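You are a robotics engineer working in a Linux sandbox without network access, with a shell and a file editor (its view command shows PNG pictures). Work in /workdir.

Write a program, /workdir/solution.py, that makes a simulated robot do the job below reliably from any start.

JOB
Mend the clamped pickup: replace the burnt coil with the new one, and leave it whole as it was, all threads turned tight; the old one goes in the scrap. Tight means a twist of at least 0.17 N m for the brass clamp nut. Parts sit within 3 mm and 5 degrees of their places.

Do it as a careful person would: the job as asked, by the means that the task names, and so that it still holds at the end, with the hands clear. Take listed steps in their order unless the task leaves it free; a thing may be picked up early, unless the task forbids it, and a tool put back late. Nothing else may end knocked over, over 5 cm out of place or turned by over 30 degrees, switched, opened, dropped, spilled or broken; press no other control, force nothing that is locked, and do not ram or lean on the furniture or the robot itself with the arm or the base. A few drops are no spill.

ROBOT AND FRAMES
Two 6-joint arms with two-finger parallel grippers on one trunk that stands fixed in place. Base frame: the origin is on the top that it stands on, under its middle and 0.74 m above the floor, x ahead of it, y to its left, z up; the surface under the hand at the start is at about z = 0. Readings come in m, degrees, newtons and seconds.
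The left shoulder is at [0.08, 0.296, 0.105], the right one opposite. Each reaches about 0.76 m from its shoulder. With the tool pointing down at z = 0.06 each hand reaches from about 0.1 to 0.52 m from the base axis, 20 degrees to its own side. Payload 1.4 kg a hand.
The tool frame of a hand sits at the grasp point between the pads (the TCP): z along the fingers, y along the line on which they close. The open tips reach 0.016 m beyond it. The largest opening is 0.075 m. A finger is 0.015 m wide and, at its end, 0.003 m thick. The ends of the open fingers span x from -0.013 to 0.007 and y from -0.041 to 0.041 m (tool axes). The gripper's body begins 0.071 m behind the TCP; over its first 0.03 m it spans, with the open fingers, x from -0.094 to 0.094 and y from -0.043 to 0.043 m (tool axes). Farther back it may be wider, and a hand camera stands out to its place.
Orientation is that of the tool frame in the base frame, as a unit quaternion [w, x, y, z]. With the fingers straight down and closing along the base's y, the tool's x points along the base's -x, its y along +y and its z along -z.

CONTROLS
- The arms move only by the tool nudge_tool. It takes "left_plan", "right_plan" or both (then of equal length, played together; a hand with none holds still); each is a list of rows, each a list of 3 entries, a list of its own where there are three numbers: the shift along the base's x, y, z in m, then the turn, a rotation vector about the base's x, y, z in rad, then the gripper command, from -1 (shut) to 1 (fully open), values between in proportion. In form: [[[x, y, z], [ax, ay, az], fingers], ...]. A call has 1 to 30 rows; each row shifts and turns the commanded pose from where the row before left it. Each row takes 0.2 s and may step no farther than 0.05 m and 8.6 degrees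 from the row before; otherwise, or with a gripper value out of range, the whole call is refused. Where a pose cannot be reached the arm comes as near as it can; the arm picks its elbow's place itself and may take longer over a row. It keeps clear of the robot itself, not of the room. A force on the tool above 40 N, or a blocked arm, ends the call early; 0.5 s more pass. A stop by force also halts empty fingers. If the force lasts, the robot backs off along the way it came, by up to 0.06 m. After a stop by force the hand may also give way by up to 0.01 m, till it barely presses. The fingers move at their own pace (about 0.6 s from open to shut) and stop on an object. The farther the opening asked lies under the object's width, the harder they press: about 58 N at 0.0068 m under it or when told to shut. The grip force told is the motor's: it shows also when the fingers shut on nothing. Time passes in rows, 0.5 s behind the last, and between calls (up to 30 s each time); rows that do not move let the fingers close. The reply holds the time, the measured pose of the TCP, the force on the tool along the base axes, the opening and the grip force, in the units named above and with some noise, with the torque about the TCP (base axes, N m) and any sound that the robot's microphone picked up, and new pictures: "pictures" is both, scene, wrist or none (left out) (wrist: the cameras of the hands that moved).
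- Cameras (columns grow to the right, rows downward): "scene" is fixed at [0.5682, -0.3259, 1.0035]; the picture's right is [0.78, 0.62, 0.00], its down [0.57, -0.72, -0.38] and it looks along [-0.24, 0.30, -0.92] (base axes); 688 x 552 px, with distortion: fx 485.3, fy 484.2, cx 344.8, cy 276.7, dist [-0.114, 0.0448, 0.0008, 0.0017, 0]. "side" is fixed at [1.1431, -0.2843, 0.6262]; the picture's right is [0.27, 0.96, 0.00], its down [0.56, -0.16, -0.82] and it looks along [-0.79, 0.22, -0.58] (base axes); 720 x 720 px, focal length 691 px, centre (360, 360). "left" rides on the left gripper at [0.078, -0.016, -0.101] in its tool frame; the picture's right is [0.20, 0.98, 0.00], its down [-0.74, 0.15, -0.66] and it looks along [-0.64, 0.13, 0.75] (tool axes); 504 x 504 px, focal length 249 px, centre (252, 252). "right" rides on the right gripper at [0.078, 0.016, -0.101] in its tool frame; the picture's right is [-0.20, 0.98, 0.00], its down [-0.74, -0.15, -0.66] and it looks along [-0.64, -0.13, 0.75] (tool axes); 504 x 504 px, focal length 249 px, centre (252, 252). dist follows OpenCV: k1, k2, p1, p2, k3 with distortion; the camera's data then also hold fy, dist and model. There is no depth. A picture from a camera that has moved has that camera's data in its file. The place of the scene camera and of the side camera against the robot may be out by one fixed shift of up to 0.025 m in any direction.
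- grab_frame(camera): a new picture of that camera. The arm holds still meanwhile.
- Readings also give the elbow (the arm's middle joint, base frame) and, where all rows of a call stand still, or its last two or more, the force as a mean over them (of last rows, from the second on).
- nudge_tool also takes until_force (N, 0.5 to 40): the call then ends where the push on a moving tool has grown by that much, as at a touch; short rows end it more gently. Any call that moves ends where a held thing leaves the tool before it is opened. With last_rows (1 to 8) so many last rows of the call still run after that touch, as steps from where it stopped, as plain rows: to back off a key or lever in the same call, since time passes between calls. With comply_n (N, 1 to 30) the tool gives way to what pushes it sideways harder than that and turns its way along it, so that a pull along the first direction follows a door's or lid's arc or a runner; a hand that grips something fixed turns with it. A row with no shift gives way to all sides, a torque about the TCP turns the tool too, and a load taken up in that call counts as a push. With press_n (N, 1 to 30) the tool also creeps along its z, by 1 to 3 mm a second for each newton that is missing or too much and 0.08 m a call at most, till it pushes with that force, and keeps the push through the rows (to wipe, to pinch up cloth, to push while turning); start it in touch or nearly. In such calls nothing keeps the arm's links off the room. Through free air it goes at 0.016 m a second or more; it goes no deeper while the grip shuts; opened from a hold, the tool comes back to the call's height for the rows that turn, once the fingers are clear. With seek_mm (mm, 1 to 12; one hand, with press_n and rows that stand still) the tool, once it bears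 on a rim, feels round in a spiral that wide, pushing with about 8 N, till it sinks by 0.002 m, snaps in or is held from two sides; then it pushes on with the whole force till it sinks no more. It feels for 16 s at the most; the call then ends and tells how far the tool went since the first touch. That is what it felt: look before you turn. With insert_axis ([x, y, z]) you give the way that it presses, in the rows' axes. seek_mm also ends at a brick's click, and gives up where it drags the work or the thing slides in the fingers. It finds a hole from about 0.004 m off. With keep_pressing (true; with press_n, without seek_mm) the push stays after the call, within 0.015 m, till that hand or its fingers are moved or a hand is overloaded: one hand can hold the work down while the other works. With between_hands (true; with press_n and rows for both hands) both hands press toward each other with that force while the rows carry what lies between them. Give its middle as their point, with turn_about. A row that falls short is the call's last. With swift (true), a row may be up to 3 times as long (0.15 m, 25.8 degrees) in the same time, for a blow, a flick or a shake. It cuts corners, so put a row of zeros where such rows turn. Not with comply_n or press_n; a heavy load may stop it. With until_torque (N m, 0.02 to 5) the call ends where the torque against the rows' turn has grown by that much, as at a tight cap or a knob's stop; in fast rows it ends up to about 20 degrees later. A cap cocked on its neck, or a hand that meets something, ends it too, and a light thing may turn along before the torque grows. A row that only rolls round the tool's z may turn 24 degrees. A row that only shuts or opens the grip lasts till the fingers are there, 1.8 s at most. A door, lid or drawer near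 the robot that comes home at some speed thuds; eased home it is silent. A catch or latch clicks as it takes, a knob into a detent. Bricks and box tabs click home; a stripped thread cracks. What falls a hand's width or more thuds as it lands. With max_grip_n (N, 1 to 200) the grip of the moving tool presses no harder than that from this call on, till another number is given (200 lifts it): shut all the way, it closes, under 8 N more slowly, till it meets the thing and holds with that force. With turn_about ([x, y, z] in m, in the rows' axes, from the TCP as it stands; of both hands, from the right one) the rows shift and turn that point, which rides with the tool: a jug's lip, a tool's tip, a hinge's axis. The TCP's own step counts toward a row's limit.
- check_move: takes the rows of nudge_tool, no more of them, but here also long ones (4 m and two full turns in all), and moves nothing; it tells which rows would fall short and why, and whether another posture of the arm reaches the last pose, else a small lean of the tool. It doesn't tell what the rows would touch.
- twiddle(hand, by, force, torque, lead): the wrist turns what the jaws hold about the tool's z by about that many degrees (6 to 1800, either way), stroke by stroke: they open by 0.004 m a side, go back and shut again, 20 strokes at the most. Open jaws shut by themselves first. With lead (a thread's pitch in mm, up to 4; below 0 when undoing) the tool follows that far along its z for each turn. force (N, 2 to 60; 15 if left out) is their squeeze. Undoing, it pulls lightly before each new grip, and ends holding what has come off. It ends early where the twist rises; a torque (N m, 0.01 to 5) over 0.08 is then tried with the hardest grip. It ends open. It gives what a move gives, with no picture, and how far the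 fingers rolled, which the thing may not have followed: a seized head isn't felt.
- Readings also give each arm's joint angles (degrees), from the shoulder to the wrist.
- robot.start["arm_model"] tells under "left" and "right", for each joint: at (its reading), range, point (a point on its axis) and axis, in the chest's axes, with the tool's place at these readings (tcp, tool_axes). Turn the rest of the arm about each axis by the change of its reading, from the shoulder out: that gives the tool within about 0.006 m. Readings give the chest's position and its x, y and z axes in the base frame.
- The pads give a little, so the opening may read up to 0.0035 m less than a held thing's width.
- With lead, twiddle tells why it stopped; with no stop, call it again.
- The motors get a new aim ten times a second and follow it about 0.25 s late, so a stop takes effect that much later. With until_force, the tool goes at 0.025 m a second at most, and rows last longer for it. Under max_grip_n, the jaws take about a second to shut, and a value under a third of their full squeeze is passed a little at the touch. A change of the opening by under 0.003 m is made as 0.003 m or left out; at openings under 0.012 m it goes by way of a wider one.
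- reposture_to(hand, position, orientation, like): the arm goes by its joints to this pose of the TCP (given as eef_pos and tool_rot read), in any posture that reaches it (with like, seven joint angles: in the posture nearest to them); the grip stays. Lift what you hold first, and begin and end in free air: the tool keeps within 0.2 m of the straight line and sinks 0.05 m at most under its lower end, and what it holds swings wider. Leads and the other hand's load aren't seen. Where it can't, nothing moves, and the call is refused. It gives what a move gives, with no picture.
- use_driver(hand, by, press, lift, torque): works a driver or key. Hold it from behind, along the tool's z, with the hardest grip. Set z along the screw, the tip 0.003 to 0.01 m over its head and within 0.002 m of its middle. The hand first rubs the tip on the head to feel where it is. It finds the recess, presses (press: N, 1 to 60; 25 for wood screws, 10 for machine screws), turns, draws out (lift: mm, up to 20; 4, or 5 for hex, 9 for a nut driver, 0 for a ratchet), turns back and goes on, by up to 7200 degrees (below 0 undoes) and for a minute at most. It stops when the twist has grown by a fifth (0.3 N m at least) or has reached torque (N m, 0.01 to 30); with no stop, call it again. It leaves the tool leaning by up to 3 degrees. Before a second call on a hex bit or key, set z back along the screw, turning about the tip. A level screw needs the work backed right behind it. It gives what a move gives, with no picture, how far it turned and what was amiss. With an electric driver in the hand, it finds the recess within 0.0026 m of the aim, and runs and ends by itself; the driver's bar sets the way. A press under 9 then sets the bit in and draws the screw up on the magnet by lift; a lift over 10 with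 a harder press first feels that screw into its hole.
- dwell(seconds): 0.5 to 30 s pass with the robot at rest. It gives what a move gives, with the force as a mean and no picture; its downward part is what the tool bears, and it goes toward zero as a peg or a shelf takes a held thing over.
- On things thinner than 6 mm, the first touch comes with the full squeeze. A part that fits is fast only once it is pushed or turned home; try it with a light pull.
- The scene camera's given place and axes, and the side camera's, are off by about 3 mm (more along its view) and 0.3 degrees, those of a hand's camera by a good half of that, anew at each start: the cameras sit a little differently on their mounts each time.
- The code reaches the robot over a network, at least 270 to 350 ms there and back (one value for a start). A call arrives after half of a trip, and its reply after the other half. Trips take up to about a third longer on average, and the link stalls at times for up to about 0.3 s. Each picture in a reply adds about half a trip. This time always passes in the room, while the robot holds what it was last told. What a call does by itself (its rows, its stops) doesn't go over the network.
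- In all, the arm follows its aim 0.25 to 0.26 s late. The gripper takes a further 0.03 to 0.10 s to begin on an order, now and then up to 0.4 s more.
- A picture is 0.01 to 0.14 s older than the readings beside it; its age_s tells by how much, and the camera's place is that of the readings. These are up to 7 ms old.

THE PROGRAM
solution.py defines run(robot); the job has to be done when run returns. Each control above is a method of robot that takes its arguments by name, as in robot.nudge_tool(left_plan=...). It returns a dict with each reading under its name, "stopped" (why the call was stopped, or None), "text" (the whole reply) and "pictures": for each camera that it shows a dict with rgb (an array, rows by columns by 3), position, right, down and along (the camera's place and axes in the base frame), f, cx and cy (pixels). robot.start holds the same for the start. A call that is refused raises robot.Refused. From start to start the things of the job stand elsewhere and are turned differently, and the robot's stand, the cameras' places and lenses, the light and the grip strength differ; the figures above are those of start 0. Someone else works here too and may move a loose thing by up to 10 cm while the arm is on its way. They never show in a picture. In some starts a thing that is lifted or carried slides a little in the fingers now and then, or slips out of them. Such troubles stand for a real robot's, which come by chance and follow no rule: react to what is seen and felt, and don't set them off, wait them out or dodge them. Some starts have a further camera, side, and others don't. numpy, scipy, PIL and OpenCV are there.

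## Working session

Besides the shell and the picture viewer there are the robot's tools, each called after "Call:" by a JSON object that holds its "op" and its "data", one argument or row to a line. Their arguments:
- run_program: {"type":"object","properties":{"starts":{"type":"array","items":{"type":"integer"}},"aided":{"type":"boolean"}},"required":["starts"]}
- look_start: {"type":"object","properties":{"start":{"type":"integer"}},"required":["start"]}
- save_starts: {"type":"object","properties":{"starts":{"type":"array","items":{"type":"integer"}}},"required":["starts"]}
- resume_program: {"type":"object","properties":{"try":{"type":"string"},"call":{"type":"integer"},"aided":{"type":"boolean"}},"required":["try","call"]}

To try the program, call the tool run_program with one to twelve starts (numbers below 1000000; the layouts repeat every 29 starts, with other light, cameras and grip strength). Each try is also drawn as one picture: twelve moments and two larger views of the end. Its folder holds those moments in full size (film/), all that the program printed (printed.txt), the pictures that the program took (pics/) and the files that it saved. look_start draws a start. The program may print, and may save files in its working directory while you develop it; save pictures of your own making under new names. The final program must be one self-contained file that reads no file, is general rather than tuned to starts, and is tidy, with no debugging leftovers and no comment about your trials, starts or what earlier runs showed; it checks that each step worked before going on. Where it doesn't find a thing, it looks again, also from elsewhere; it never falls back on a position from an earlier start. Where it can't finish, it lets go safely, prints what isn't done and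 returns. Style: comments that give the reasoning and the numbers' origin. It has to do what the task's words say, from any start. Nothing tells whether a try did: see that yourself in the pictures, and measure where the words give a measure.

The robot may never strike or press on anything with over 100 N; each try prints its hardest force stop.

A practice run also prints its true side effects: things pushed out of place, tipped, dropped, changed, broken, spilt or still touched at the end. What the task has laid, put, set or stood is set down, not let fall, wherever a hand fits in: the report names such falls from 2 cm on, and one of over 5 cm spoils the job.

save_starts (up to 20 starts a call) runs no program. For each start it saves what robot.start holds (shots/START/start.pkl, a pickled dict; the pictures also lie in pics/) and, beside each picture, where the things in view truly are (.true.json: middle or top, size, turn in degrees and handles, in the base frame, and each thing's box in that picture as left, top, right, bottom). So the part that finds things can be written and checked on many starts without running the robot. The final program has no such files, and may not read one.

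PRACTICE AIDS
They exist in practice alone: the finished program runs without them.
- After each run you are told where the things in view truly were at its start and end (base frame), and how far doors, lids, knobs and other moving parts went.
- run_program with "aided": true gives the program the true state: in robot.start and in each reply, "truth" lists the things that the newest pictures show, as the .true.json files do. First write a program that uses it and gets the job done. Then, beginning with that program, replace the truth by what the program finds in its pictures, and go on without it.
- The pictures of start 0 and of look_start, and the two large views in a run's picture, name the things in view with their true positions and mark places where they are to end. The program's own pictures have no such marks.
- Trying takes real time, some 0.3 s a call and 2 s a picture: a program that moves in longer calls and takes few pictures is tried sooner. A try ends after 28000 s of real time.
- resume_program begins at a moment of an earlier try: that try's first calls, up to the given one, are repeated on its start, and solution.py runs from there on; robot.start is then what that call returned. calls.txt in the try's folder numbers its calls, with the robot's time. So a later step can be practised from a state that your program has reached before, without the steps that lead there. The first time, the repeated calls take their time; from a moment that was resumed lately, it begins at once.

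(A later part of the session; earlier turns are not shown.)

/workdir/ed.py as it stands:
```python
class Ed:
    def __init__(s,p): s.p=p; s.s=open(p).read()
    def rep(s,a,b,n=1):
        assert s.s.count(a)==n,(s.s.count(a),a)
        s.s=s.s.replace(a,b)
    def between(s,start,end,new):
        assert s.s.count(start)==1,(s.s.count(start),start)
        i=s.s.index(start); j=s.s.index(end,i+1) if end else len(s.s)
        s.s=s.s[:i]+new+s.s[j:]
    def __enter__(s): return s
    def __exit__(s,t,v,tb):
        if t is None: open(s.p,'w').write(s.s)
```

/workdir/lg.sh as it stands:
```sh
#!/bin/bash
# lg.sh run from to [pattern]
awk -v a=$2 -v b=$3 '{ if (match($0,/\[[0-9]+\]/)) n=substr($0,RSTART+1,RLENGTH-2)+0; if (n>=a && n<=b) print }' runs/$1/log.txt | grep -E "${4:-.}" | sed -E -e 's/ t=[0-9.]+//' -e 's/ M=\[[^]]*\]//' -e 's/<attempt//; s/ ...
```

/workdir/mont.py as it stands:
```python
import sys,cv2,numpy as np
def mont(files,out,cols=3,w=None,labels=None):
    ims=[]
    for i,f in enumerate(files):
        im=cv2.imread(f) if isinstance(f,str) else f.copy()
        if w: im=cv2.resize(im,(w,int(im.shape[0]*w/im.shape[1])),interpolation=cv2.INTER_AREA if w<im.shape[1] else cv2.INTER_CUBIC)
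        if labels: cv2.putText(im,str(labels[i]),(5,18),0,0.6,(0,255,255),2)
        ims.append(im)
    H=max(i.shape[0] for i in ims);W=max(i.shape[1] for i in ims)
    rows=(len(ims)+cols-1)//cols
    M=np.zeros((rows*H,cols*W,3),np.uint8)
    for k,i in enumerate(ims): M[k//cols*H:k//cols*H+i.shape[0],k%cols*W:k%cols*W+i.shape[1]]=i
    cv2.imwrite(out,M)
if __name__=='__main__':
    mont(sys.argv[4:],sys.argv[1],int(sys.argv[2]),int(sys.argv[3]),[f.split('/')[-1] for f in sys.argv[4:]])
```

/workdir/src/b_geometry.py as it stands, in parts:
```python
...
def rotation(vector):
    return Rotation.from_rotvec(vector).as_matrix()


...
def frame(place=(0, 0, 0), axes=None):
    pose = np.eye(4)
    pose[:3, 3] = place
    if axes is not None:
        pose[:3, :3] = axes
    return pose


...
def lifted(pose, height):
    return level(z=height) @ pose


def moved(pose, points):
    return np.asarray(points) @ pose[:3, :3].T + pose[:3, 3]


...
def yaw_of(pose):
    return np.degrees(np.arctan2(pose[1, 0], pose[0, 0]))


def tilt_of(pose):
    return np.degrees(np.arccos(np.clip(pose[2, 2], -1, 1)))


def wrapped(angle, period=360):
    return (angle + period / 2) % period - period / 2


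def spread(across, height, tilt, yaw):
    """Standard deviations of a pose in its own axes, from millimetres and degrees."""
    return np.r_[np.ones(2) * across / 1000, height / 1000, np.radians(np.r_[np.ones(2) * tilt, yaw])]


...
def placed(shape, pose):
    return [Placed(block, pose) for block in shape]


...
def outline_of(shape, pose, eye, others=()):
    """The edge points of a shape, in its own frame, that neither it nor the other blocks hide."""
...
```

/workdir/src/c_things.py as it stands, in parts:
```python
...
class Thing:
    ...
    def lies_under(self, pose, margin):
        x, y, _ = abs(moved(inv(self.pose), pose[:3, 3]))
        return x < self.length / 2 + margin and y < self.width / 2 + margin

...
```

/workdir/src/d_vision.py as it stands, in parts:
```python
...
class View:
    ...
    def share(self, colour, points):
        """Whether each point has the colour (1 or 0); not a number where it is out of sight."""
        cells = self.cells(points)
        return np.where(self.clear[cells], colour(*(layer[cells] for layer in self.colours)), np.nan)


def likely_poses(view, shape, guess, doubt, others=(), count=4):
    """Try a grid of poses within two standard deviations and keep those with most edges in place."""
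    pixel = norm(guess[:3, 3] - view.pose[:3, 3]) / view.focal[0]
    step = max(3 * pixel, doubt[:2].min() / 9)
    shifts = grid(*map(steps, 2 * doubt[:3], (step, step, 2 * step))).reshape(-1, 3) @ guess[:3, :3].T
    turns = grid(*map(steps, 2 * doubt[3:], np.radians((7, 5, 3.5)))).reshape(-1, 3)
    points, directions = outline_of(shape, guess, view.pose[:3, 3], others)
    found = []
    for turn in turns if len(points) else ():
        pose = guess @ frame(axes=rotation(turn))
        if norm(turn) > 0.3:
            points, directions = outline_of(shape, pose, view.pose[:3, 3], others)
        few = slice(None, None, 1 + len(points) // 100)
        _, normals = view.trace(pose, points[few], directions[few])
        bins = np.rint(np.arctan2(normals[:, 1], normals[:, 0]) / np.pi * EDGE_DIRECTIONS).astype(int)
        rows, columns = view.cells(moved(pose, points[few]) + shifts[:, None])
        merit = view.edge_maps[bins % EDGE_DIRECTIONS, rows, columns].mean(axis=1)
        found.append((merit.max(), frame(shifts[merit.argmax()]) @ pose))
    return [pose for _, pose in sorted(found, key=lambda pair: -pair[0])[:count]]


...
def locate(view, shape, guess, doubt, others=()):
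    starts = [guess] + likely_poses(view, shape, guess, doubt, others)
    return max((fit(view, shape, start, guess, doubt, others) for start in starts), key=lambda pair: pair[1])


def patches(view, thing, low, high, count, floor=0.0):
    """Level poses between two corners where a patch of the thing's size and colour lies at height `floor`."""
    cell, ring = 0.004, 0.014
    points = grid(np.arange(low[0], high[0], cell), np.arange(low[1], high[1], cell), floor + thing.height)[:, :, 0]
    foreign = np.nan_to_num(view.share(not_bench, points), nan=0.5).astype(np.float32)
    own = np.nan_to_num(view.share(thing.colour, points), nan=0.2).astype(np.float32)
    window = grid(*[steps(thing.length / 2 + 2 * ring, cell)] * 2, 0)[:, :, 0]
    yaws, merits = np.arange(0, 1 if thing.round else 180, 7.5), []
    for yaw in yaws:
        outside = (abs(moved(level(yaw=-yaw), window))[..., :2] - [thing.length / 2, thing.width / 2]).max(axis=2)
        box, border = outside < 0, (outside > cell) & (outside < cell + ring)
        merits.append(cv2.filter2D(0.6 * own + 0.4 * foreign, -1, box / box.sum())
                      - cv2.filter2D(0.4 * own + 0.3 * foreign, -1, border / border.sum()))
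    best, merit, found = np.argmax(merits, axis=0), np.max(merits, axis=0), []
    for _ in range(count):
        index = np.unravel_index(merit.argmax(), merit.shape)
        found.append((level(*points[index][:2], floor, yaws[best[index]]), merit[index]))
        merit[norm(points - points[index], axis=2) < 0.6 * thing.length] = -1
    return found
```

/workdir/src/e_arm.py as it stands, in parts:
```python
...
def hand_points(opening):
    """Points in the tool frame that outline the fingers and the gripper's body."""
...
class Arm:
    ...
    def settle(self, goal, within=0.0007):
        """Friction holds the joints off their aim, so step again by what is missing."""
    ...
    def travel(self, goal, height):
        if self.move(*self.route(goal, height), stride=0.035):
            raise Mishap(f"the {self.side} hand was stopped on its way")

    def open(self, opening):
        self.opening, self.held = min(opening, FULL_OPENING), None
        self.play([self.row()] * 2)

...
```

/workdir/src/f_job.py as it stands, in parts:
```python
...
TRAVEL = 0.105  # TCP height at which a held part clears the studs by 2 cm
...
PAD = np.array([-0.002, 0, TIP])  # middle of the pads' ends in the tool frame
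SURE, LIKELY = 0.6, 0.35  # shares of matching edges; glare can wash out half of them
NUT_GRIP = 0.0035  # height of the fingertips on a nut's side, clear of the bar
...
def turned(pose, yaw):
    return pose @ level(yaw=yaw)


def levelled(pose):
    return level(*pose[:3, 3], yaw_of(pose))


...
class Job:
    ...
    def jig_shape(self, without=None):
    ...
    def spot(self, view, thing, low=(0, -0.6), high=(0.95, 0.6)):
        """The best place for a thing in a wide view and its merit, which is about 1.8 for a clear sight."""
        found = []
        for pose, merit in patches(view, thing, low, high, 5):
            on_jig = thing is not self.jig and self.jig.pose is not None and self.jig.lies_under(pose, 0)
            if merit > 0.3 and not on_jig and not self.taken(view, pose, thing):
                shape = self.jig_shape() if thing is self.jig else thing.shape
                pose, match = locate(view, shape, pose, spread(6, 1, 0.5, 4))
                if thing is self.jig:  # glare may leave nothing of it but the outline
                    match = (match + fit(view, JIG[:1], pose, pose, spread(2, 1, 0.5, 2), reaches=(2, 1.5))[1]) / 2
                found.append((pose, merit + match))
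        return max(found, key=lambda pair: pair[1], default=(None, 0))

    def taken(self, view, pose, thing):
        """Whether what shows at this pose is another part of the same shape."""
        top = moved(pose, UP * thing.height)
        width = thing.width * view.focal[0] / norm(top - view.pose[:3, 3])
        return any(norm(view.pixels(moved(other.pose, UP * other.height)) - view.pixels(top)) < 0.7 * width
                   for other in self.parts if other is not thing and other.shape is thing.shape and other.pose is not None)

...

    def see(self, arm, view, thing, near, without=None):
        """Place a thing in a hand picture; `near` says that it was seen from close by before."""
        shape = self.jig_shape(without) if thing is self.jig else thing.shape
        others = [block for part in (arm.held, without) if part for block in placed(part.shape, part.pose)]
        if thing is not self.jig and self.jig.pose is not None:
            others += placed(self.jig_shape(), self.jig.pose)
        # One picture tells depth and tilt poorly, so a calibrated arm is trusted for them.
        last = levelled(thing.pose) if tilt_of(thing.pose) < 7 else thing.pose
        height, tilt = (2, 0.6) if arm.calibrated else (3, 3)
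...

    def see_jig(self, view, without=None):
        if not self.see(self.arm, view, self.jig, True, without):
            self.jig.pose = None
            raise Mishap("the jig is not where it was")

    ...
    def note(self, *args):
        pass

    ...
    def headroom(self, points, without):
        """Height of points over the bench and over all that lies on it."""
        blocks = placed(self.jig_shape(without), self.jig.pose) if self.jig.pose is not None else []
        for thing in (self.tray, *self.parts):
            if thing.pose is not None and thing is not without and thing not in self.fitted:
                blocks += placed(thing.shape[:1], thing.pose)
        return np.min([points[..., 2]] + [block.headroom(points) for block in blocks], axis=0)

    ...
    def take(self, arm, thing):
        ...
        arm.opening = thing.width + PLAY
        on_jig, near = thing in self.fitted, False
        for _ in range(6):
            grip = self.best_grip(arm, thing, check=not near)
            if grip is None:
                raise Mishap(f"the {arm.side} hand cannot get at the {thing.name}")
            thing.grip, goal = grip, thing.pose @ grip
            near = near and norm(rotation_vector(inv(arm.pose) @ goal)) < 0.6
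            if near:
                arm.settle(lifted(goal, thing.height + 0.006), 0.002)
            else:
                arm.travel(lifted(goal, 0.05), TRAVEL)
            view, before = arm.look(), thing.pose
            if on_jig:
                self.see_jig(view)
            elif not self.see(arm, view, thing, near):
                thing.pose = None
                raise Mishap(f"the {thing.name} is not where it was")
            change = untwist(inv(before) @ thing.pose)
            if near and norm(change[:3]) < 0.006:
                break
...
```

Call:
{"op": "run_program", "data": {
  "starts": [0,28,8,21]
}}

```text
start 0: the program crashed; ended at 2124 s after 1256 calls; force stops 0; side effects: pk burnt is still touched; picture: runs/017_start0/film.png
truly, at the start (base frame, m): potting jig middle [0.134, -0.131, 0.033], turned -43.0 degrees; magnet plate middle [0.134, -0.131, 0.028], turned -43.0 degrees; new coil middle [0.553, -0.064, 0.016], turned 44.0 degrees; cream pickup cover middle [0.134, -0.131, 0.034], turned -43.0 degrees; blue clamp bar middle [0.134, -0.131, 0.048], turned -43.0 degrees; brass clamp nut middle [0.089, -0.089, 0.059], turned -43.0 degrees; brass clamp nut middle [0.18, -0.173, 0.059], turned -43.0 degrees; scrap top [0.713, 0.106, 0.004], turned -20.0 degrees; pickup leaflet middle [0.381, 0.344, 0.133], turned -3.0 degrees; coil board middle [0.454, -0.003, 0.005], turned 9.0 degrees; scrap tray middle [0.713, 0.106, 0.013], turned -20.0 degrees
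truly, at the end (base frame, m): potting jig middle [0.136, -0.13, 0.033], turned -44.0 degrees; magnet plate middle [0.136, -0.13, 0.028], turned -44.0 degrees; new coil middle [0.136, -0.13, 0.031], turned 136.0 degrees; cream pickup cover middle [0.137, -0.129, 0.034], turned -44.0 degrees; blue clamp bar middle [0.137, -0.13, 0.047], turned -44.0 degrees; brass clamp nut middle [0.091, -0.087, 0.058], turned 172.0 degrees; brass clamp nut middle [0.181, -0.173, 0.058], turned 60.0 degrees; burnt coil middle [0.158, 0.047, 0.018], turned -64.0 degrees; scrap top [0.713, 0.106, 0.004], turned -20.0 degrees; coil board middle [0.454, -0.003, 0.005], turned 9.0 degrees; blue cloth middle [-0.193, 0.066, 0.019], its own corners [[-0.18, 0.016, 0.001], [-0.105, 0.078, 0.001], [-0.126, 0.085, 0.063], [-0.331, 0.106, 0.001]], 24% lying open; pickup leaflet middle [0.381, 0.344, 0.133], turned -3.0 degrees; grey t-shirt middle [-0.206, -0.185, 0.041], its own corners (two of the hem, then the upper outer ends) [[-0.25, -0.321, 0.002], [-0.224, -0.185, 0.001], [-0.129, -0.271, 0.003], [-0.285, -0.255, 0.001]], the middle of its top edge [-0.197, -0.046, 0.009], 13% lying open
Trying again: the clamp nut slipped out of the fingers.
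/workdir/src/d_vision.py:110: RuntimeWarning: Mean of empty slice.
  merit = view.edge_maps[bins % EDGE_DIRECTIONS, rows, columns].mean(axis=1)
  ret = um.true_divide(
Trying again: the left arm cannot reach where it has to go.
Trying again: the left arm cannot reach where it has to go.
Trying again: the left hand cannot get at the burnt coil.
Trying again: the burnt coil is out of reach.
Trying again: the left arm cannot reach where it has to go.
Traceback (most recent call last):
  File "solution.py", line 6, in run
    job.attempt(step,*parts);tell(job,'jig',*[p.name.split()[-1] for p in parts]);save(job,f'{k} {name}')
    ~~~~~~~~~~~^^^^^^^^^^^^^
  File "/workdir/src/f_job.py", line 764, in attempt
    return step(*parts)
  File "/workdir/src/f_job.py", line 698, in scrap
    arm.travel(lifted(plan[0], 0.04 if look else 0.07), TRAVEL)
    ~~~~~~~~~~^^^^^^^^^^^^^^^^^^^^^^^^^^^^^^^^^^^^^^^^^^^^^^^^^
  File "/workdir/src/e_arm.py", line 180, in travel
    if self.move(*self.route(goal, height), stride=0.035):
                  ~~~~~~~~~~^^^^^^^^^^^^^^
  File "/workdir/src/e_arm.py", line 165, in route
    raise Mishap(f"the {self.side} arm cannot reach where it has to go")
core.Mishap: the left arm cannot reach where it has to go

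start 28: the program ran to its end; ended at 2027 s after 1087 calls; force stops 0; side effects: none; picture: runs/017_start28/film.png
truly, at the start (base frame, m): potting jig middle [0.118, -0.15, 0.033], turned 3.0 degrees; magnet plate middle [0.118, -0.15, 0.028], turned 3.0 degrees; new coil middle [0.327, -0.361, 0.016], turned -5.0 degrees; cream pickup cover middle [0.118, -0.15, 0.034], turned 3.0 degrees; blue clamp bar middle [0.118, -0.15, 0.048], turned 3.0 degrees; brass clamp nut middle [0.056, -0.153, 0.059], turned 3.0 degrees; brass clamp nut middle [0.18, -0.147, 0.059], turned 3.0 degrees; scrap top [0.629, -0.359, 0.004], turned -50.0 degrees; coil board middle [0.344, -0.283, 0.005], turned -55.0 degrees; scrap tray middle [0.629, -0.359, 0.013], turned -50.0 degrees; pickup leaflet middle [0.454, 0.077, 0.133], turned -55.0 degrees; blue cloth middle [-0.09, 0.254, 0.019], its own corners [[-0.117, 0.209, 0.001], [-0.019, 0.2, 0.001], [-0.029, 0.22, 0.063], [-0.159, 0.38, 0.001]], 24% lying open
truly, at the end (base frame, m): potting jig middle [0.118, -0.151, 0.033], turned 2.0 degrees; magnet plate middle [0.117, -0.152, 0.028], turned 2.0 degrees; new coil middle [0.117, -0.152, 0.031], turned 2.0 degrees; cream pickup cover middle [0.116, -0.153, 0.034], turned 2.0 degrees; blue clamp bar middle [0.117, -0.15, 0.047], turned 2.0 degrees; brass clamp nut middle [0.056, -0.153, 0.058], turned 2.0 degrees; brass clamp nut middle [0.18, -0.149, 0.058], turned 79.0 degrees; burnt coil middle [0.619, -0.35, 0.011], turned 83.0 degrees; scrap top [0.629, -0.359, 0.004], turned -50.0 degrees; coil board middle [0.346, -0.282, 0.005], turned -55.0 degrees; scrap tray middle [0.629, -0.359, 0.013], turned -50.0 degrees; pickup leaflet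 middle [0.454, 0.077, 0.133], turned -55.0 degrees; blue cloth middle [-0.09, 0.254, 0.019], its own corners [[-0.117, 0.209, 0.001], [-0.019, 0.2, 0.001], [-0.029, 0.22, 0.063], [-0.159, 0.38, 0.001]], 24% lying open
Trying again: the right arm cannot reach where it has to go.
Trying again: the right arm cannot reach where it has to go.
Trying again: the right arm cannot reach where it has to go.
done

start 8: the program ran to its end; ended at 1667 s after 791 calls; force stops 0; side effects: none; picture: runs/017_start8/film.png
truly, at the start (base frame, m): potting jig middle [0.184, -0.13, 0.033], turned -6.0 degrees; magnet plate middle [0.184, -0.13, 0.028], turned -6.0 degrees; new coil middle [0.555, -0.076, 0.016], turned -56.0 degrees; cream pickup cover middle [0.184, -0.13, 0.034], turned -6.0 degrees; blue clamp bar middle [0.184, -0.13, 0.048], turned -6.0 degrees; brass clamp nut middle [0.123, -0.123, 0.059], turned -6.0 degrees; brass clamp nut middle [0.246, -0.137, 0.059], turned -6.0 degrees; scrap top [0.735, 0.104, 0.004], turned 24.0 degrees; pickup leaflet middle [0.356, 0.361, 0.133], turned -2.0 degrees; coil board middle [0.468, 0.003, 0.005], turned -13.0 degrees; scrap tray middle [0.735, 0.104, 0.013], turned 24.0 degrees
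truly, at the end (base frame, m): potting jig middle [0.184, -0.13, 0.033], turned -7.0 degrees; magnet plate middle [0.184, -0.129, 0.028], turned -7.0 degrees; new coil middle [0.184, -0.128, 0.031], turned 173.0 degrees; cream pickup cover middle [0.183, -0.127, 0.034], turned -6.0 degrees; blue clamp bar middle [0.183, -0.129, 0.047], turned -7.0 degrees; brass clamp nut middle [0.123, -0.123, 0.058], turned 48.0 degrees; brass clamp nut middle [0.246, -0.137, 0.058], turned 59.0 degrees; burnt coil middle [0.725, 0.084, 0.011], turned -122.0 degrees; scrap top [0.735, 0.104, 0.004], turned 24.0 degrees; pickup leaflet middle [0.356, 0.361, 0.133], turned -2.0 degrees; coil board middle [0.468, 0.003, 0.005], turned -13.0 degrees; scrap tray middle [0.735, 0.104, 0.013], turned 24.0 degrees
done

start 21: the program ran to its end; ended at 1728 s after 879 calls; force stops 0; side effects: none; picture: runs/017_start21/film.png
truly, at the start (base frame, m): potting jig middle [0.191, 0.217, 0.033], turned -99.0 degrees; magnet plate middle [0.191, 0.217, 0.028], turned -99.0 degrees; new coil middle [0.241, 0.033, 0.016], turned -35.0 degrees; cream pickup cover middle [0.191, 0.217, 0.034], turned -99.0 degrees; blue clamp bar middle [0.191, 0.217, 0.048], turned -99.0 degrees; brass clamp nut middle [0.201, 0.279, 0.059], turned -99.0 degrees; brass clamp nut middle [0.182, 0.156, 0.059], turned -99.0 degrees; scrap top [0.388, -0.295, 0.004], turned -81.0 degrees; scrap tray middle [0.388, -0.295, 0.013], turned -81.0 degrees; pickup leaflet middle [0.663, 0.171, 0.133], turned -91.0 degrees; coil board middle [0.297, -0.045, 0.005], turned -82.0 degrees; blue cloth middle [0.366, 0.643, 0.019], its own corners [[0.316, 0.63, 0.001], [0.378, 0.555,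 0.001], [0.385, 0.576, 0.063], [0.406, 0.781, 0.001]], 24% lying open
truly, at the end (base frame, m): potting jig middle [0.189, 0.219, 0.033], turned -96.0 degrees; magnet plate middle [0.189, 0.219, 0.028], turned -96.0 degrees; cream pickup cover middle [0.188, 0.221, 0.034], turned -96.0 degrees; blue clamp bar middle [0.19, 0.22, 0.047], turned -96.0 degrees; brass clamp nut middle [0.196, 0.281, 0.058], turned -48.0 degrees; brass clamp nut middle [0.183, 0.157, 0.058], turned -5.0 degrees; burnt coil middle [0.38, -0.297, 0.011], turned 105.0 degrees; scrap top [0.382, -0.295, 0.004], turned -81.0 degrees; scrap tray middle [0.382, -0.295, 0.013], turned -81.0 degrees; pickup leaflet middle [0.663, 0.171, 0.133], turned -91.0 degrees; coil board middle [0.297, -0.045, 0.005], turned -82.0 degrees; blue cloth middle [0.366, 0.643, 0.019], its own corners [[0.316, 0.63, 0.001], [0.378, 0.555, 0.001], [0.385, 0.576, 0.063], [0.406, 0.781, 0.001]], 24% lying open
done
```

```bash
cd /workdir; n=$(grep -E "=== state.*tighten" runs/017_start0/log.txt | cut -d' ' -f3); echo $n; W=120 ./lg.sh 017_start0 $n 2000 "see |MISHAP|travel|shut|check" | head -48
```

```text
1169
[1171] travel<send_home<make_way r p=[ 397.7 -298.5 113. ] F=[0.7, 0.1, 1.0] w=0.0466 j7=0.0
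[1172] travel<send_home<make_way r p=[ 397.6 -298.5 112.9] F=[-0.9, -0.1, 1.1] w=0.0466 j7=0.0
[1174] travel<take<fetch l p=[152.2 46.2 77.2] F=[-1.0, -0.2, 1.5] w=0.052 j7=4.6
 [1175] see burnt coil 0.62 at [154.3 27.8 1.2] yaw 116.3 tilt 4.0
 [1178] see burnt coil 0.75 at [152.9 28.9 -0. ] yaw 116.3 tilt 3.4
[1183] shut<take<fetch l p=[152.7 29.6 19.8] F=[1.3, 0.0, 1.0] w=0.0293 j7=6.8
 MISHAP the left arm cannot reach where it has to go
[1190] travel<park<recover l p=[151.5 28.9 46.5] F=[0.1, -0.1, 0.4] w=0.0293 j7=7.4
 [1195] see burnt coil 0.74 at [151.3 29.6 0.4] yaw 117.4 tilt 2.4
[1197] travel<take<fetch l p=[149.4 30.6 68.7] F=[0.9, 0.1, 1.0] w=0.0523 j7=8.3
 [1198] see burnt coil 0.69 at [150.7 27.7 0.9] yaw 117.4 tilt 2.4
 [1201] see burnt coil 0.67 at [150.5 28.6 -0.5] yaw 117.1 tilt 3.7
[1205] shut<take<fetch l p=[148.8 31.7 18.8] F=[0.3, -0.3, -0.2] w=0.0292 j7=7.1
 MISHAP the left arm cannot reach where it has to go
[1212] travel<park<recover l p=[148.9 33. 44.9] F=[0.6, -0.2, 1.3] w=0.0292 j7=6.8
 [1217] see burnt coil 0.70 at [150.3 27.3 0.9] yaw 117.1 tilt 2.0
[1219] travel<take<fetch l p=[149.9 28.6 70.6] F=[-0.2, 0.7, 0.4] w=0.0522 j7=8.0
 [1220] see burnt coil 0.76 at [ 81.9 -124.3 -0.2] yaw 37.5 tilt 1.5
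[1222] travel<take<fetch l p=[ 88.7 -118.7 81.8] F=[2.2, -0.2, 12.5] w=0.052 j7=-59.1
 [1223] see burnt coil 0.66 at [ 62.5 -324.4 -8.8] yaw 93.0 tilt 24.1
 MISHAP the left hand cannot get at the burnt coil
 MISHAP the burnt coil is out of reach
[1227] travel<take<fetch l p=[145. 45.7 69.5] F=[-0.1, -0.5, 0.9] w=0.0522 j7=6.1
 [1228] see burnt coil 0.70 at [151.2 24.9 -0.1] yaw 116.8 tilt 3.7
 [1230] see burnt coil 0.67 at [149.7 26.1 0.1] yaw 117.0 tilt 3.5
[1232] shut<take<fetch l p=[147.2 28. 18.1] F=[-0.3, 1.4, 7.5] w=0.0292 j7=7.7
 MISHAP the left arm cannot reach where it has to go
[1239] travel<park<recover l p=[150.5 32.3 47.6] F=[-0.2, -0.7, 1.0] w=0.0292 j7=7.2
 [1244] see burnt coil 0.73 at [148.8 30.4 -0.1] yaw 117.1 tilt 2.6
[1246] travel<take<fetch l p=[147.9 32.3 70.5] F=[0.8, 0.4, 1.4] w=0.0522 j7=8.4
 [1247] see burnt coil 0.80 at [150.2 29.3 0.5] yaw 117.5 tilt 2.7
 [1249] see burnt coil 0.69 at [149.3 30.1 -0.3] yaw 117.2 tilt 3.5
[1253] shut<take<fetch l p=[147.4 32.6 19.3] F=[-0.6, 0.7, 0.2] w=0.0292 j7=7.8
 MISHAP the left arm cannot reach where it has to go
```

```bash
cd /workdir; n=$(grep -E "=== state.*tighten" runs/017_start21/log.txt | cut -d' ' -f3); W=130 ./lg.sh 017_start21 $n 2000 | tail -22; grep -B4 -A14 -m1 "slipped" runs/017_start0/log.txt | sed -E -e 's/ t=[0-9.]+//' -e 's/ M=\[[^]]*\]//' | cut -c1-140
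```

```text
[860] settle<take<fetch r p=[254.7 -23.3 29.8] F=[-0.9, -0.9, -0.5] w=0.052 j7=-27.5
[861] settle<take<fetch r p=[255.2 -22.5 28.2] F=[-0.7, 0.7, 0.1] w=0.052 j7=-28.3
[862] shut<take<fetch r p=[254.9 -22.7 27.8] F=[0.4, 0.1, 0.8] w=0.0294 j7=-28.5
[863] lift<take<fetch r p=[255.9 -21.3 42. ] F=[0.3, 0.2, -2.4] w=0.0294 j7=-28.8
 [864] held burnt coil 0.65 at [254.9 -20.4 25.4] yaw 86.6 tilt 3.0
[866] travel<scrap r p=[ 392.6 -295.1 106.4] F=[2.3, 0.3, 0.3] w=0.0294 j7=67.6
[867] travel<scrap r p=[ 392.8 -294.9 92.6] F=[0.5, -0.3, 0.8] w=0.0294 j7=67.6
 [868] held burnt coil 0.87 at [ 393.4 -295.9 76. ] yaw -73.9 tilt 0.5
 [868] see scrap tray 0.95 at [ 382.7 -291.7 -8.7] yaw 100.0 tilt 0.6
[870] travel<scrap r p=[ 382.6 -289.8 51. ] F=[0.7, -0.3, 0.7] w=0.0294 j7=67.9
 [871] held burnt coil 0.90 at [ 383.2 -290.8 34.4] yaw -73.5 tilt 0.6
 [871] see scrap tray 0.74 at [ 385.4 -291.4 -6. ] yaw 100.0 tilt 5.6
[872] settle<scrap r p=[ 384.8 -293.7 39.9] F=[-2.4, 0.7, -0.7] w=0.0294 j7=65.4
[873] touch_down<scrap r p=[ 385.6 -293.4 22.4] F=[-0.6, -0.1, 0.4] w=0.0294 j7=65.4 STOP9 force on the t
[874] touch_down<scrap r p=[ 384.4 -292.3 20.7] F=[-3.4, 0.2, 1.8] w=0.0291 j7=64.9 STOP4 force on the t
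[875] touch_down<scrap r p=[ 384.4 -292.3 20.8] F=[-2.2, 0.6, 0.4] w=0.0291 j7=64.8 STOP3 force on the t
[876] open<let_go<scrap r p=[ 388.8 -291. 21.8] F=[-1.6, -0.4, 2.9] w=0.0523 j7=64.8
[877] let_go<scrap r p=[ 386.5 -294.2 88.8] F=[0.4, -0.4, -1.0] w=0.0523 j7=64.3
 [878] see scrap tray 0.98 at [ 380. -293.6 -4.1] yaw 99.5 tilt 2.8
 area 0.536595394736842
=== state 878 12 scrapping the burnt coil
[879] travel<send_home r p=[ 396.1 -298.1 133.6] F=[-2.9, -0.3, -0.1] w=0.0523 j7=0.8
[517] settle<take<fetch r p=[ 238.  -209.5   20. ] F=[-0.7, -0.1, 0.7] w=0.0463 j7=-1.4
[518] settle<take<fetch r p=[ 239.  -211.7   20.1] F=[-1.9, -0.2, 0.3] w=0.0463 j7=-2.2
[519] shut<take<fetch r p=[ 238.7 -211.    20.1] F=[-0.5, 0.8, 0.4] w=0.0226 j7=-2.0
[520] lift<take<fetch r p=[ 239.  -210.3   38.1] F=[1.9, 1.2, 0.1] w=0.004 j7=-2.3 stopped in row 5 (right hand): the held thing left the to
      MISHAP the clamp nut slipped out of the fingers
[521] open<clear_hands<recover r p=[ 238.8 -210.5   38. ] F=[-0.7, 0.5, -0.4] w=0.0458 j7=-2.3
[522] clear_hands<recover<attempt r p=[ 237.7 -212.1  107.7] F=[0.5, 0.5, -0.8] w=0.0458 j7=-2.5
[524] travel<overlook<trace r p=[ 119.5 -117.3  130.7] F=[-1.6, -1.5, -0.8] w=0.0458 j7=-3.6
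   [525] see jig 0.96 at [ 121.1 -134.7    0.1] yaw 136.5 tilt 0.2
   [525] see clamp nut 0.49 at [ 160.7 -178.4   56.9] yaw 136.5 tilt 0.0
   [525] see clamp nut 0.53 at [ 108.8 -128.3   58.1] yaw 136.5 tilt 5.4
   [525] see clamp nut 0.99 at [ 229.7 -222.3   -1.7] yaw -180.0 tilt 2.8
[527] travel<take<fetch r p=[ 247.6 -213.    69.3] F=[-0.8, 1.4, 0.9] w=0.0458 j7=71.5
   [528] see clamp nut 1.00 at [ 226.3 -224.8   -2. ] yaw -180.0 tilt 0.2
[529] settle<take<fetch r p=[ 245.3 -211.2   40.7] F=[0.3, -0.5, 0.2] w=0.0458 j7=73.4
[530] settle<take<fetch r p=[ 244.7 -213.    40.7] F=[2.8, 0.5, -0.7] w=0.0458 j7=73.6
   [531] see clamp nut 0.96 at [ 225.9 -224.3   -1.3] yaw -180.0 tilt 0.1
[532] settle<take<fetch r p=[ 242.2 -213.    24. ] F=[-0.1, 0.5, 2.1] w=0.0458 j7=73.9
[533] settle<take<fetch r p=[ 244.7 -212.9   21.9] F=[-2.0, 0.0, 0.1] w=0.0458 j7=73.8
```

```bash
cd /workdir; python -c "
from mont import mont
d='runs/017_start0/dbg/'
mont([d+'1198_see_burntcoil.jpg',d+'1220_see_burntcoil.jpg',d+'1223_see_burntcoil.jpg','runs/017_start21/dbg/0871_see_scraptray.jpg'],'v/a.png',2,750)"
```

```text
(no output)
```

View /workdir/v/a.png

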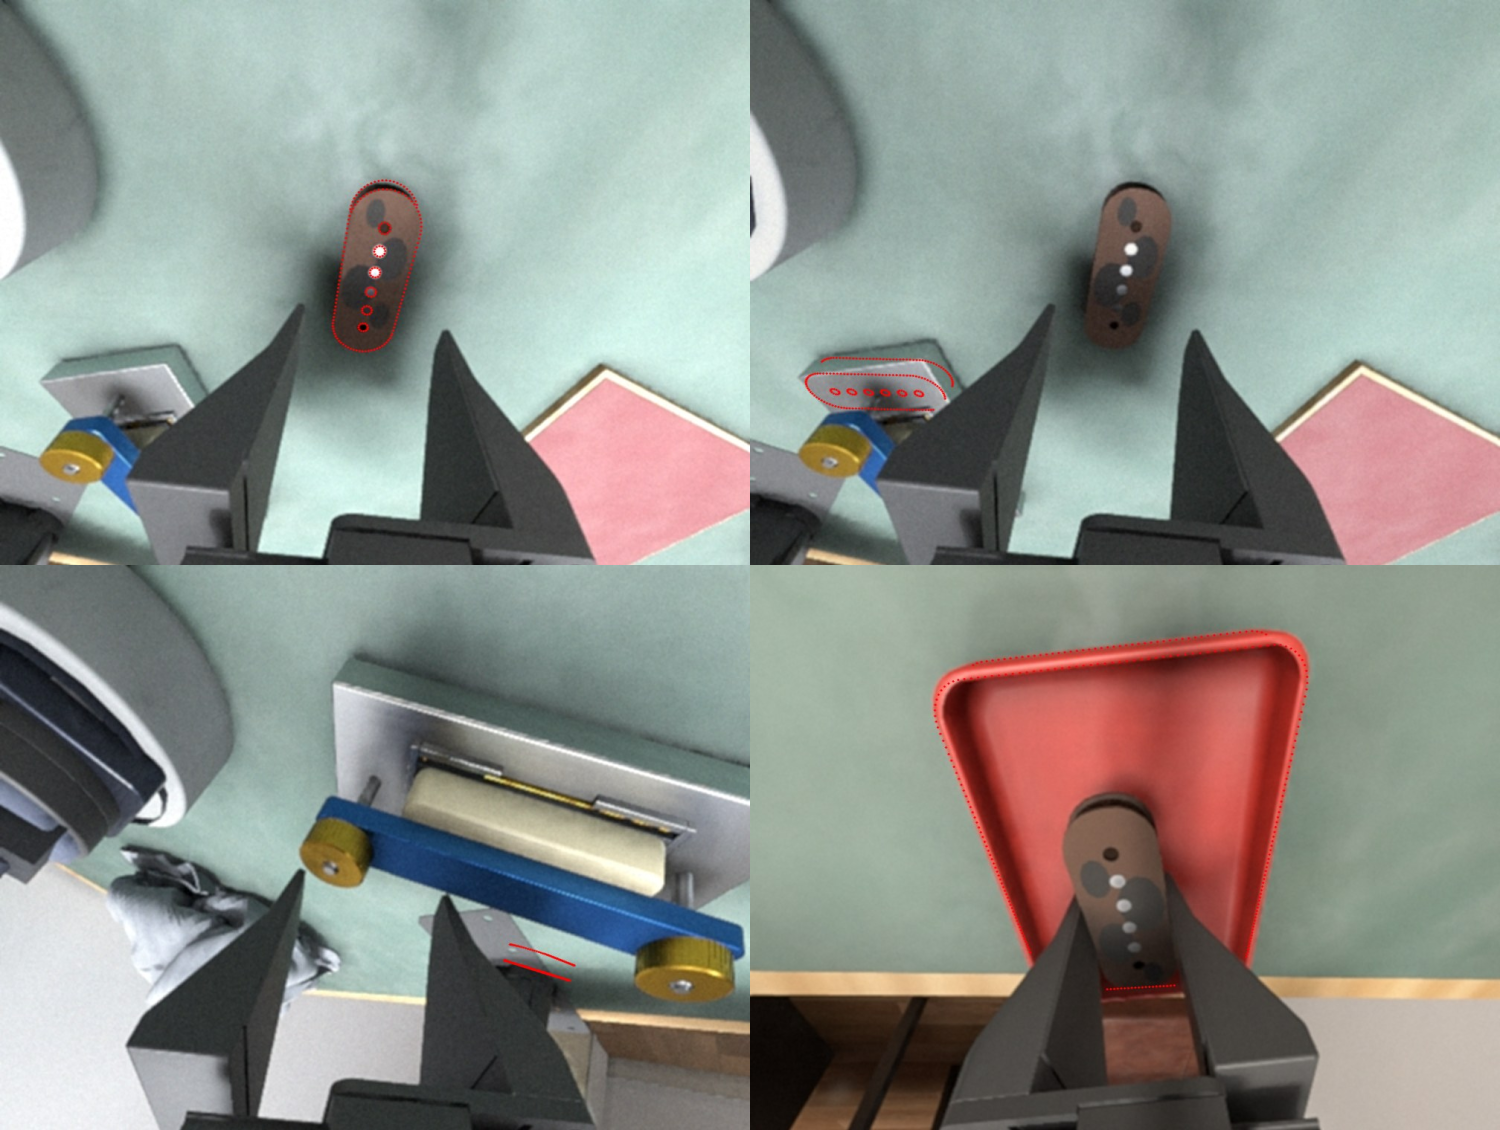

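```bash
cd /workdir; python - <<'EOF'
from ed import Ed
with Ed('src/d_vision.py') as e:
    e.rep('''    for turn in turns if len(points) else ():
        pose = guess @ frame(axes=rotation(turn))
        if norm(turn) > 0.3:
            points, directions = outline_of(shape, pose, view.pose[:3, 3], others)
        few''','''    for turn in turns if len(points) else ():
        pose = guess @ frame(axes=rotation(turn))
        few''')
    e.rep('''def patches(''','''def colour_match(view, thing, pose):
    """How much more of the thing's colour shows just inside its top rim than just outside."""
    block = thing.shape[0]
    inside, outside = (view.share(thing.colour, moved(pose, block.points + UP * block.top + gap * block.normals))
                       for gap in (-0.003, 0.005))
    return max(0, np.nansum(inside - outside)) / max(10, np.isfinite(inside - outside).sum())


def patches(''')
with Ed('src/f_job.py') as e:
    e.between('    def see(self','    def see_jig(','''    def is_possible(self, view, thing, pose):
        """Rule out fits that are seen edge on, as those match any line, or that lie in or on another thing."""
        eye = moved(inv(pose), view.pose[:3, 3])
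        in_jig = thing is not self.jig and self.jig.pose is not None and self.jig.lies_under(pose, 0) and pose[2, 3] < 0.012
        return eye[2] > 0.25 * norm(eye) and tilt_of(pose) < 30 and not in_jig and not self.taken(view, pose, thing)

    def see(self, arm, view, thing, near, without=None):
        """Place a thing in a hand picture; `near` says that it was seen from close by before."""
        shape = self.jig_shape(without) if thing is self.jig else thing.shape
        others = [block for part in (arm.held, without) if part for block in placed(part.shape, part.pose)]
        if thing is not self.jig and self.jig.pose is not None:
            others += placed(self.jig_shape(), self.jig.pose)

        def sighting(guess, doubt):
            pose, match = locate(view, shape, guess, doubt, others)
            if thing is not self.jig:  # shadow takes away edges, but hardly the colour
                match += 0.25 * colour_match(view, thing, pose) - 0.05
            return pose, match * self.is_possible(view, thing, pose)

        # One picture tells depth and tilt poorly, so a calibrated arm is trusted for them.
        last = levelled(thing.pose) if tilt_of(thing.pose) < 7 else thing.pose
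        height, tilt = (2, 0.6) if arm.calibrated else (3, 3)
        if arm.calibrated and thing is self.jig:
            last[2, 3], height, tilt = 0, 0.6, 0.25
        pose, match = sighting(last, spread(2.5, height, tilt, 1.5))
        stayed = near and match > LIKELY and norm(pose[:3, 3] - last[:3, 3]) < 0.006
        if match < (SURE if stayed else CLEAR):
            floor = last[2, 3] * (last[2, 3] > 0.015 and thing in self.parts)
            guesses = [guess for guess, merit in patches(view, thing, last[:2, 3] - 0.2, last[:2, 3] + 0.2, 3, floor)
                       if merit > 0.4 and self.is_possible(view, thing, guess)]
            doubt = {self.jig: spread(12, height if arm.calibrated else 6, tilt, 5),
                     self.tray: spread(15, 12, 3, 5)}.get(thing, spread(12, 5, 8, 0.1 if thing.round else 5))
            for guess in [last] + guesses:
                if match < SURE or (match < CLEAR and norm(guess[:3, 3] - pose[:3, 3]) < 0.05):
                    other, better = sighting(turned(guess, 180 * (abs(wrapped(yaw_of(guess) - yaw_of(last))) > 90)), doubt)
                    if better > max(match + 0.1, SURE):
                        pose, match, stayed = other, better, False
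        self.note("see", thing, view, pose, match)
        if match < SURE and not stayed:
            return False
        thing.pose = levelled(pose) if thing is self.tray else pose
        if thing is self.jig:
            for part, place in self.fitted.items():
                part.pose = pose @ place
        return True

''')
    e.rep('''SURE, LIKELY = 0.6, 0.35  #''','''CLEAR, SURE, LIKELY = 0.75, 0.6, 0.35  #''')
    e.rep('''            on_jig = thing is not self.jig and self.jig.pose is not None and self.jig.lies_under(pose, 0)
            if merit > 0.3 and not on_jig and not self.taken(view, pose, thing):''','''            if merit > 0.3 and self.is_possible(view, thing, pose):''')
    e.rep('''            if near:
                arm.settle(lifted(goal, thing.height + 0.006), 0.002)
            else:
                arm.travel(lifted(goal, 0.05), TRAVEL)
''','''            room = self.headroom(moved(goal, hand_points(arm.opening)), thing).min()
            if near:
                arm.settle(lifted(goal, max(thing.height, -room) + 0.006), 0.002)
            else:
                arm.travel(lifted(goal, 0.05 - min(room, 0)), TRAVEL)
''')
    e.rep("lifted(plan[0], 0.04 if look else 0.07)","lifted(plan[0], 0.04 if look else 0.06)")
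EOF
python -c "import dev2"; grep -c . runs/017_start8/log.txt; for r in 0 8 21 28; do grep -E "=== state" runs/017_start$r/log.txt | cut -d' ' -f3 | tr '\n' ' '; echo; done; for r in 0 8 21 28; do  ./lg.sh 017_start$r 0 2000 "error|touch_down<slip|===" | awk '/===/{printf "| "} /error/{printf "e"} /touch_down/{printf "T"} END{print ""}'; done
```

```text
920
45 143 338 357 377 396 453 487 511 637 791 1169 
22 120 214 231 249 266 297 319 355 436 553 765 790 
21 115 209 228 249 266 304 330 357 456 545 831 878 
45 218 321 338 356 376 419 446 468 521 631 1004 1086 
| | | | | | eeeeeTe| eeTeeTe| eeTe| eeeeeeeTe| eeTe| | 
| | | | | | eeeeTe| eeTe| eeeeeeTe| eeeTe| eeeeeeeTeeeTe| | | 
| | | | | | eeeeeTe| eeeTe| eeeTe| eeeeeeTe| eeeTeeeTe| | | 
| | | | | | eeeeeTe| eeeTe| eeTe| eeTe| eeTeeeeeTeeeeTe| | | 
```

```bash
cd /workdir; cat > tv.py <<'EOF'
import re,sys
for run in sys.argv[1:]:
    print(run);out=''
    for l in open(f'runs/{run}/log.txt'):
        if 'draw_up' not in l: continue
        m=re.search(r'M=\[[^,]*,[^,]*, ([-0-9.]+)\] w=([0-9.]+) j7=([-0-9.]+)',l)
        if not m: continue
        z=round(float(m[1])*100);w=float(m[2])*1000
        if '] shut' in l: out+=f'\n w{w:.1f}:';j0=float(m[3])
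        elif '] sweep' in l: out+=f' STOP@{abs(float(m[3])-j0):.0f}' if 'stopped' in l else f' {z}'
        elif '] twist' in l: out+=f'.{z}' if len(sys.argv)<3 else '.'
        elif '] open' in l: out+=f' /{abs(float(m[3])-j0):.0f}'
    print(re.sub(r'\n (w[0-9.]+: -?\d+ /\d+)(?=\n)',r' [\1]',out))
EOF
python tv.py 017_start0 017_start28 017_start21
```

```text
017_start0
 [w22.3: 7 /97] [w23.8: 6 /98] [w23.8: 5 /97] [w22.3: 4 /98] [w22.4: 2 /97] [w23.8: 5 /99] [w23.8: 6 /97] [w22.3: 8 /99]
 w22.6: STOP@35 20 26 28 29 22 27 29 28 40... 42... 34... 40... 43... 41... /70
 w23.8: STOP@38 10 20 17 20 17 19 19 21 24 23 24 26 27 30... 15 6 -3 16 25 26 31... 33... /98
 w23.5: STOP@0 24 51... /6
 w23.8: STOP@1 33... 30... 26 19 14 1 9 19 32... 32... 35... 36... 38... /32
 w23.5: STOP@0 42... /3
017_start28
 [w22.8: 6 /94] [w22.6: 5 /99] [w23.8: 2 /95] [w23.8: 5 /99] [w22.1: 8 /94] [w22.3: 6 /99] [w23.8: 6 /95] [w23.8: 8 /99] [w22.1: 9 /94] [w22.3: 6 /99] [w23.8: 2 /95] [w23.8: 3 /99] [w22.3: 2 /94] [w22.3: 4 /99] [w23.8: 6 /94] [w23.8: 3 /99] [w22.3: 5 /95] [w22.1: 9 /100] [w23.8: 7 /94]
 w23.8: STOP@36 18 23 23 19 22 25 23 24 22 27 20 16 8 -2 13 26 30... 31... 29 40... 32... 31... 34... 40... /96 [w22.3: 9 /95]
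 w23.5: STOP@2 6 13 5 7 29 35... /18 [w23.8: 16 /95]
 w23.5: STOP@3 7 10 1 2 25 39... /18
 w23.0: STOP@28 17 18 21 24 23 26 21 26 22 16 27 24 33... 28 29 37... 35... 39... 31... 37... 41... 36... 47... /84
 w23.5: STOP@2 5 15 6 -5 21 31... 60... /21
017_start21
 [w22.4: 3 /100] [w22.4: 1 /95] [w23.9: 0 /100] [w23.9: 3 /96] [w22.1: 7 /100] [w22.4: 4 /96] [w23.9: 3 /100] [w23.9: 6 /96]
 w22.4: STOP@97 17 19 /101 [w22.4: 15 /95]
 w23.9: STOP@1 17 26 10 12 2 0 25 26 27 29 33... 34... 36... 34... 39... 42... /46
 w23.9: STOP@40 15 16 18 14 21 22 12 0 -7 11 17 20 17 20 24 27 25 23 27 25 30... 37... 31... 33... /97
 w22.4: STOP@1 28 59... /6
 w23.9: STOP@1 11 22 10 1 -2 1 20 30... 34... 38... 38... 39... 44... 45... /39
 w22.4: STOP@2 28 51... /6
```

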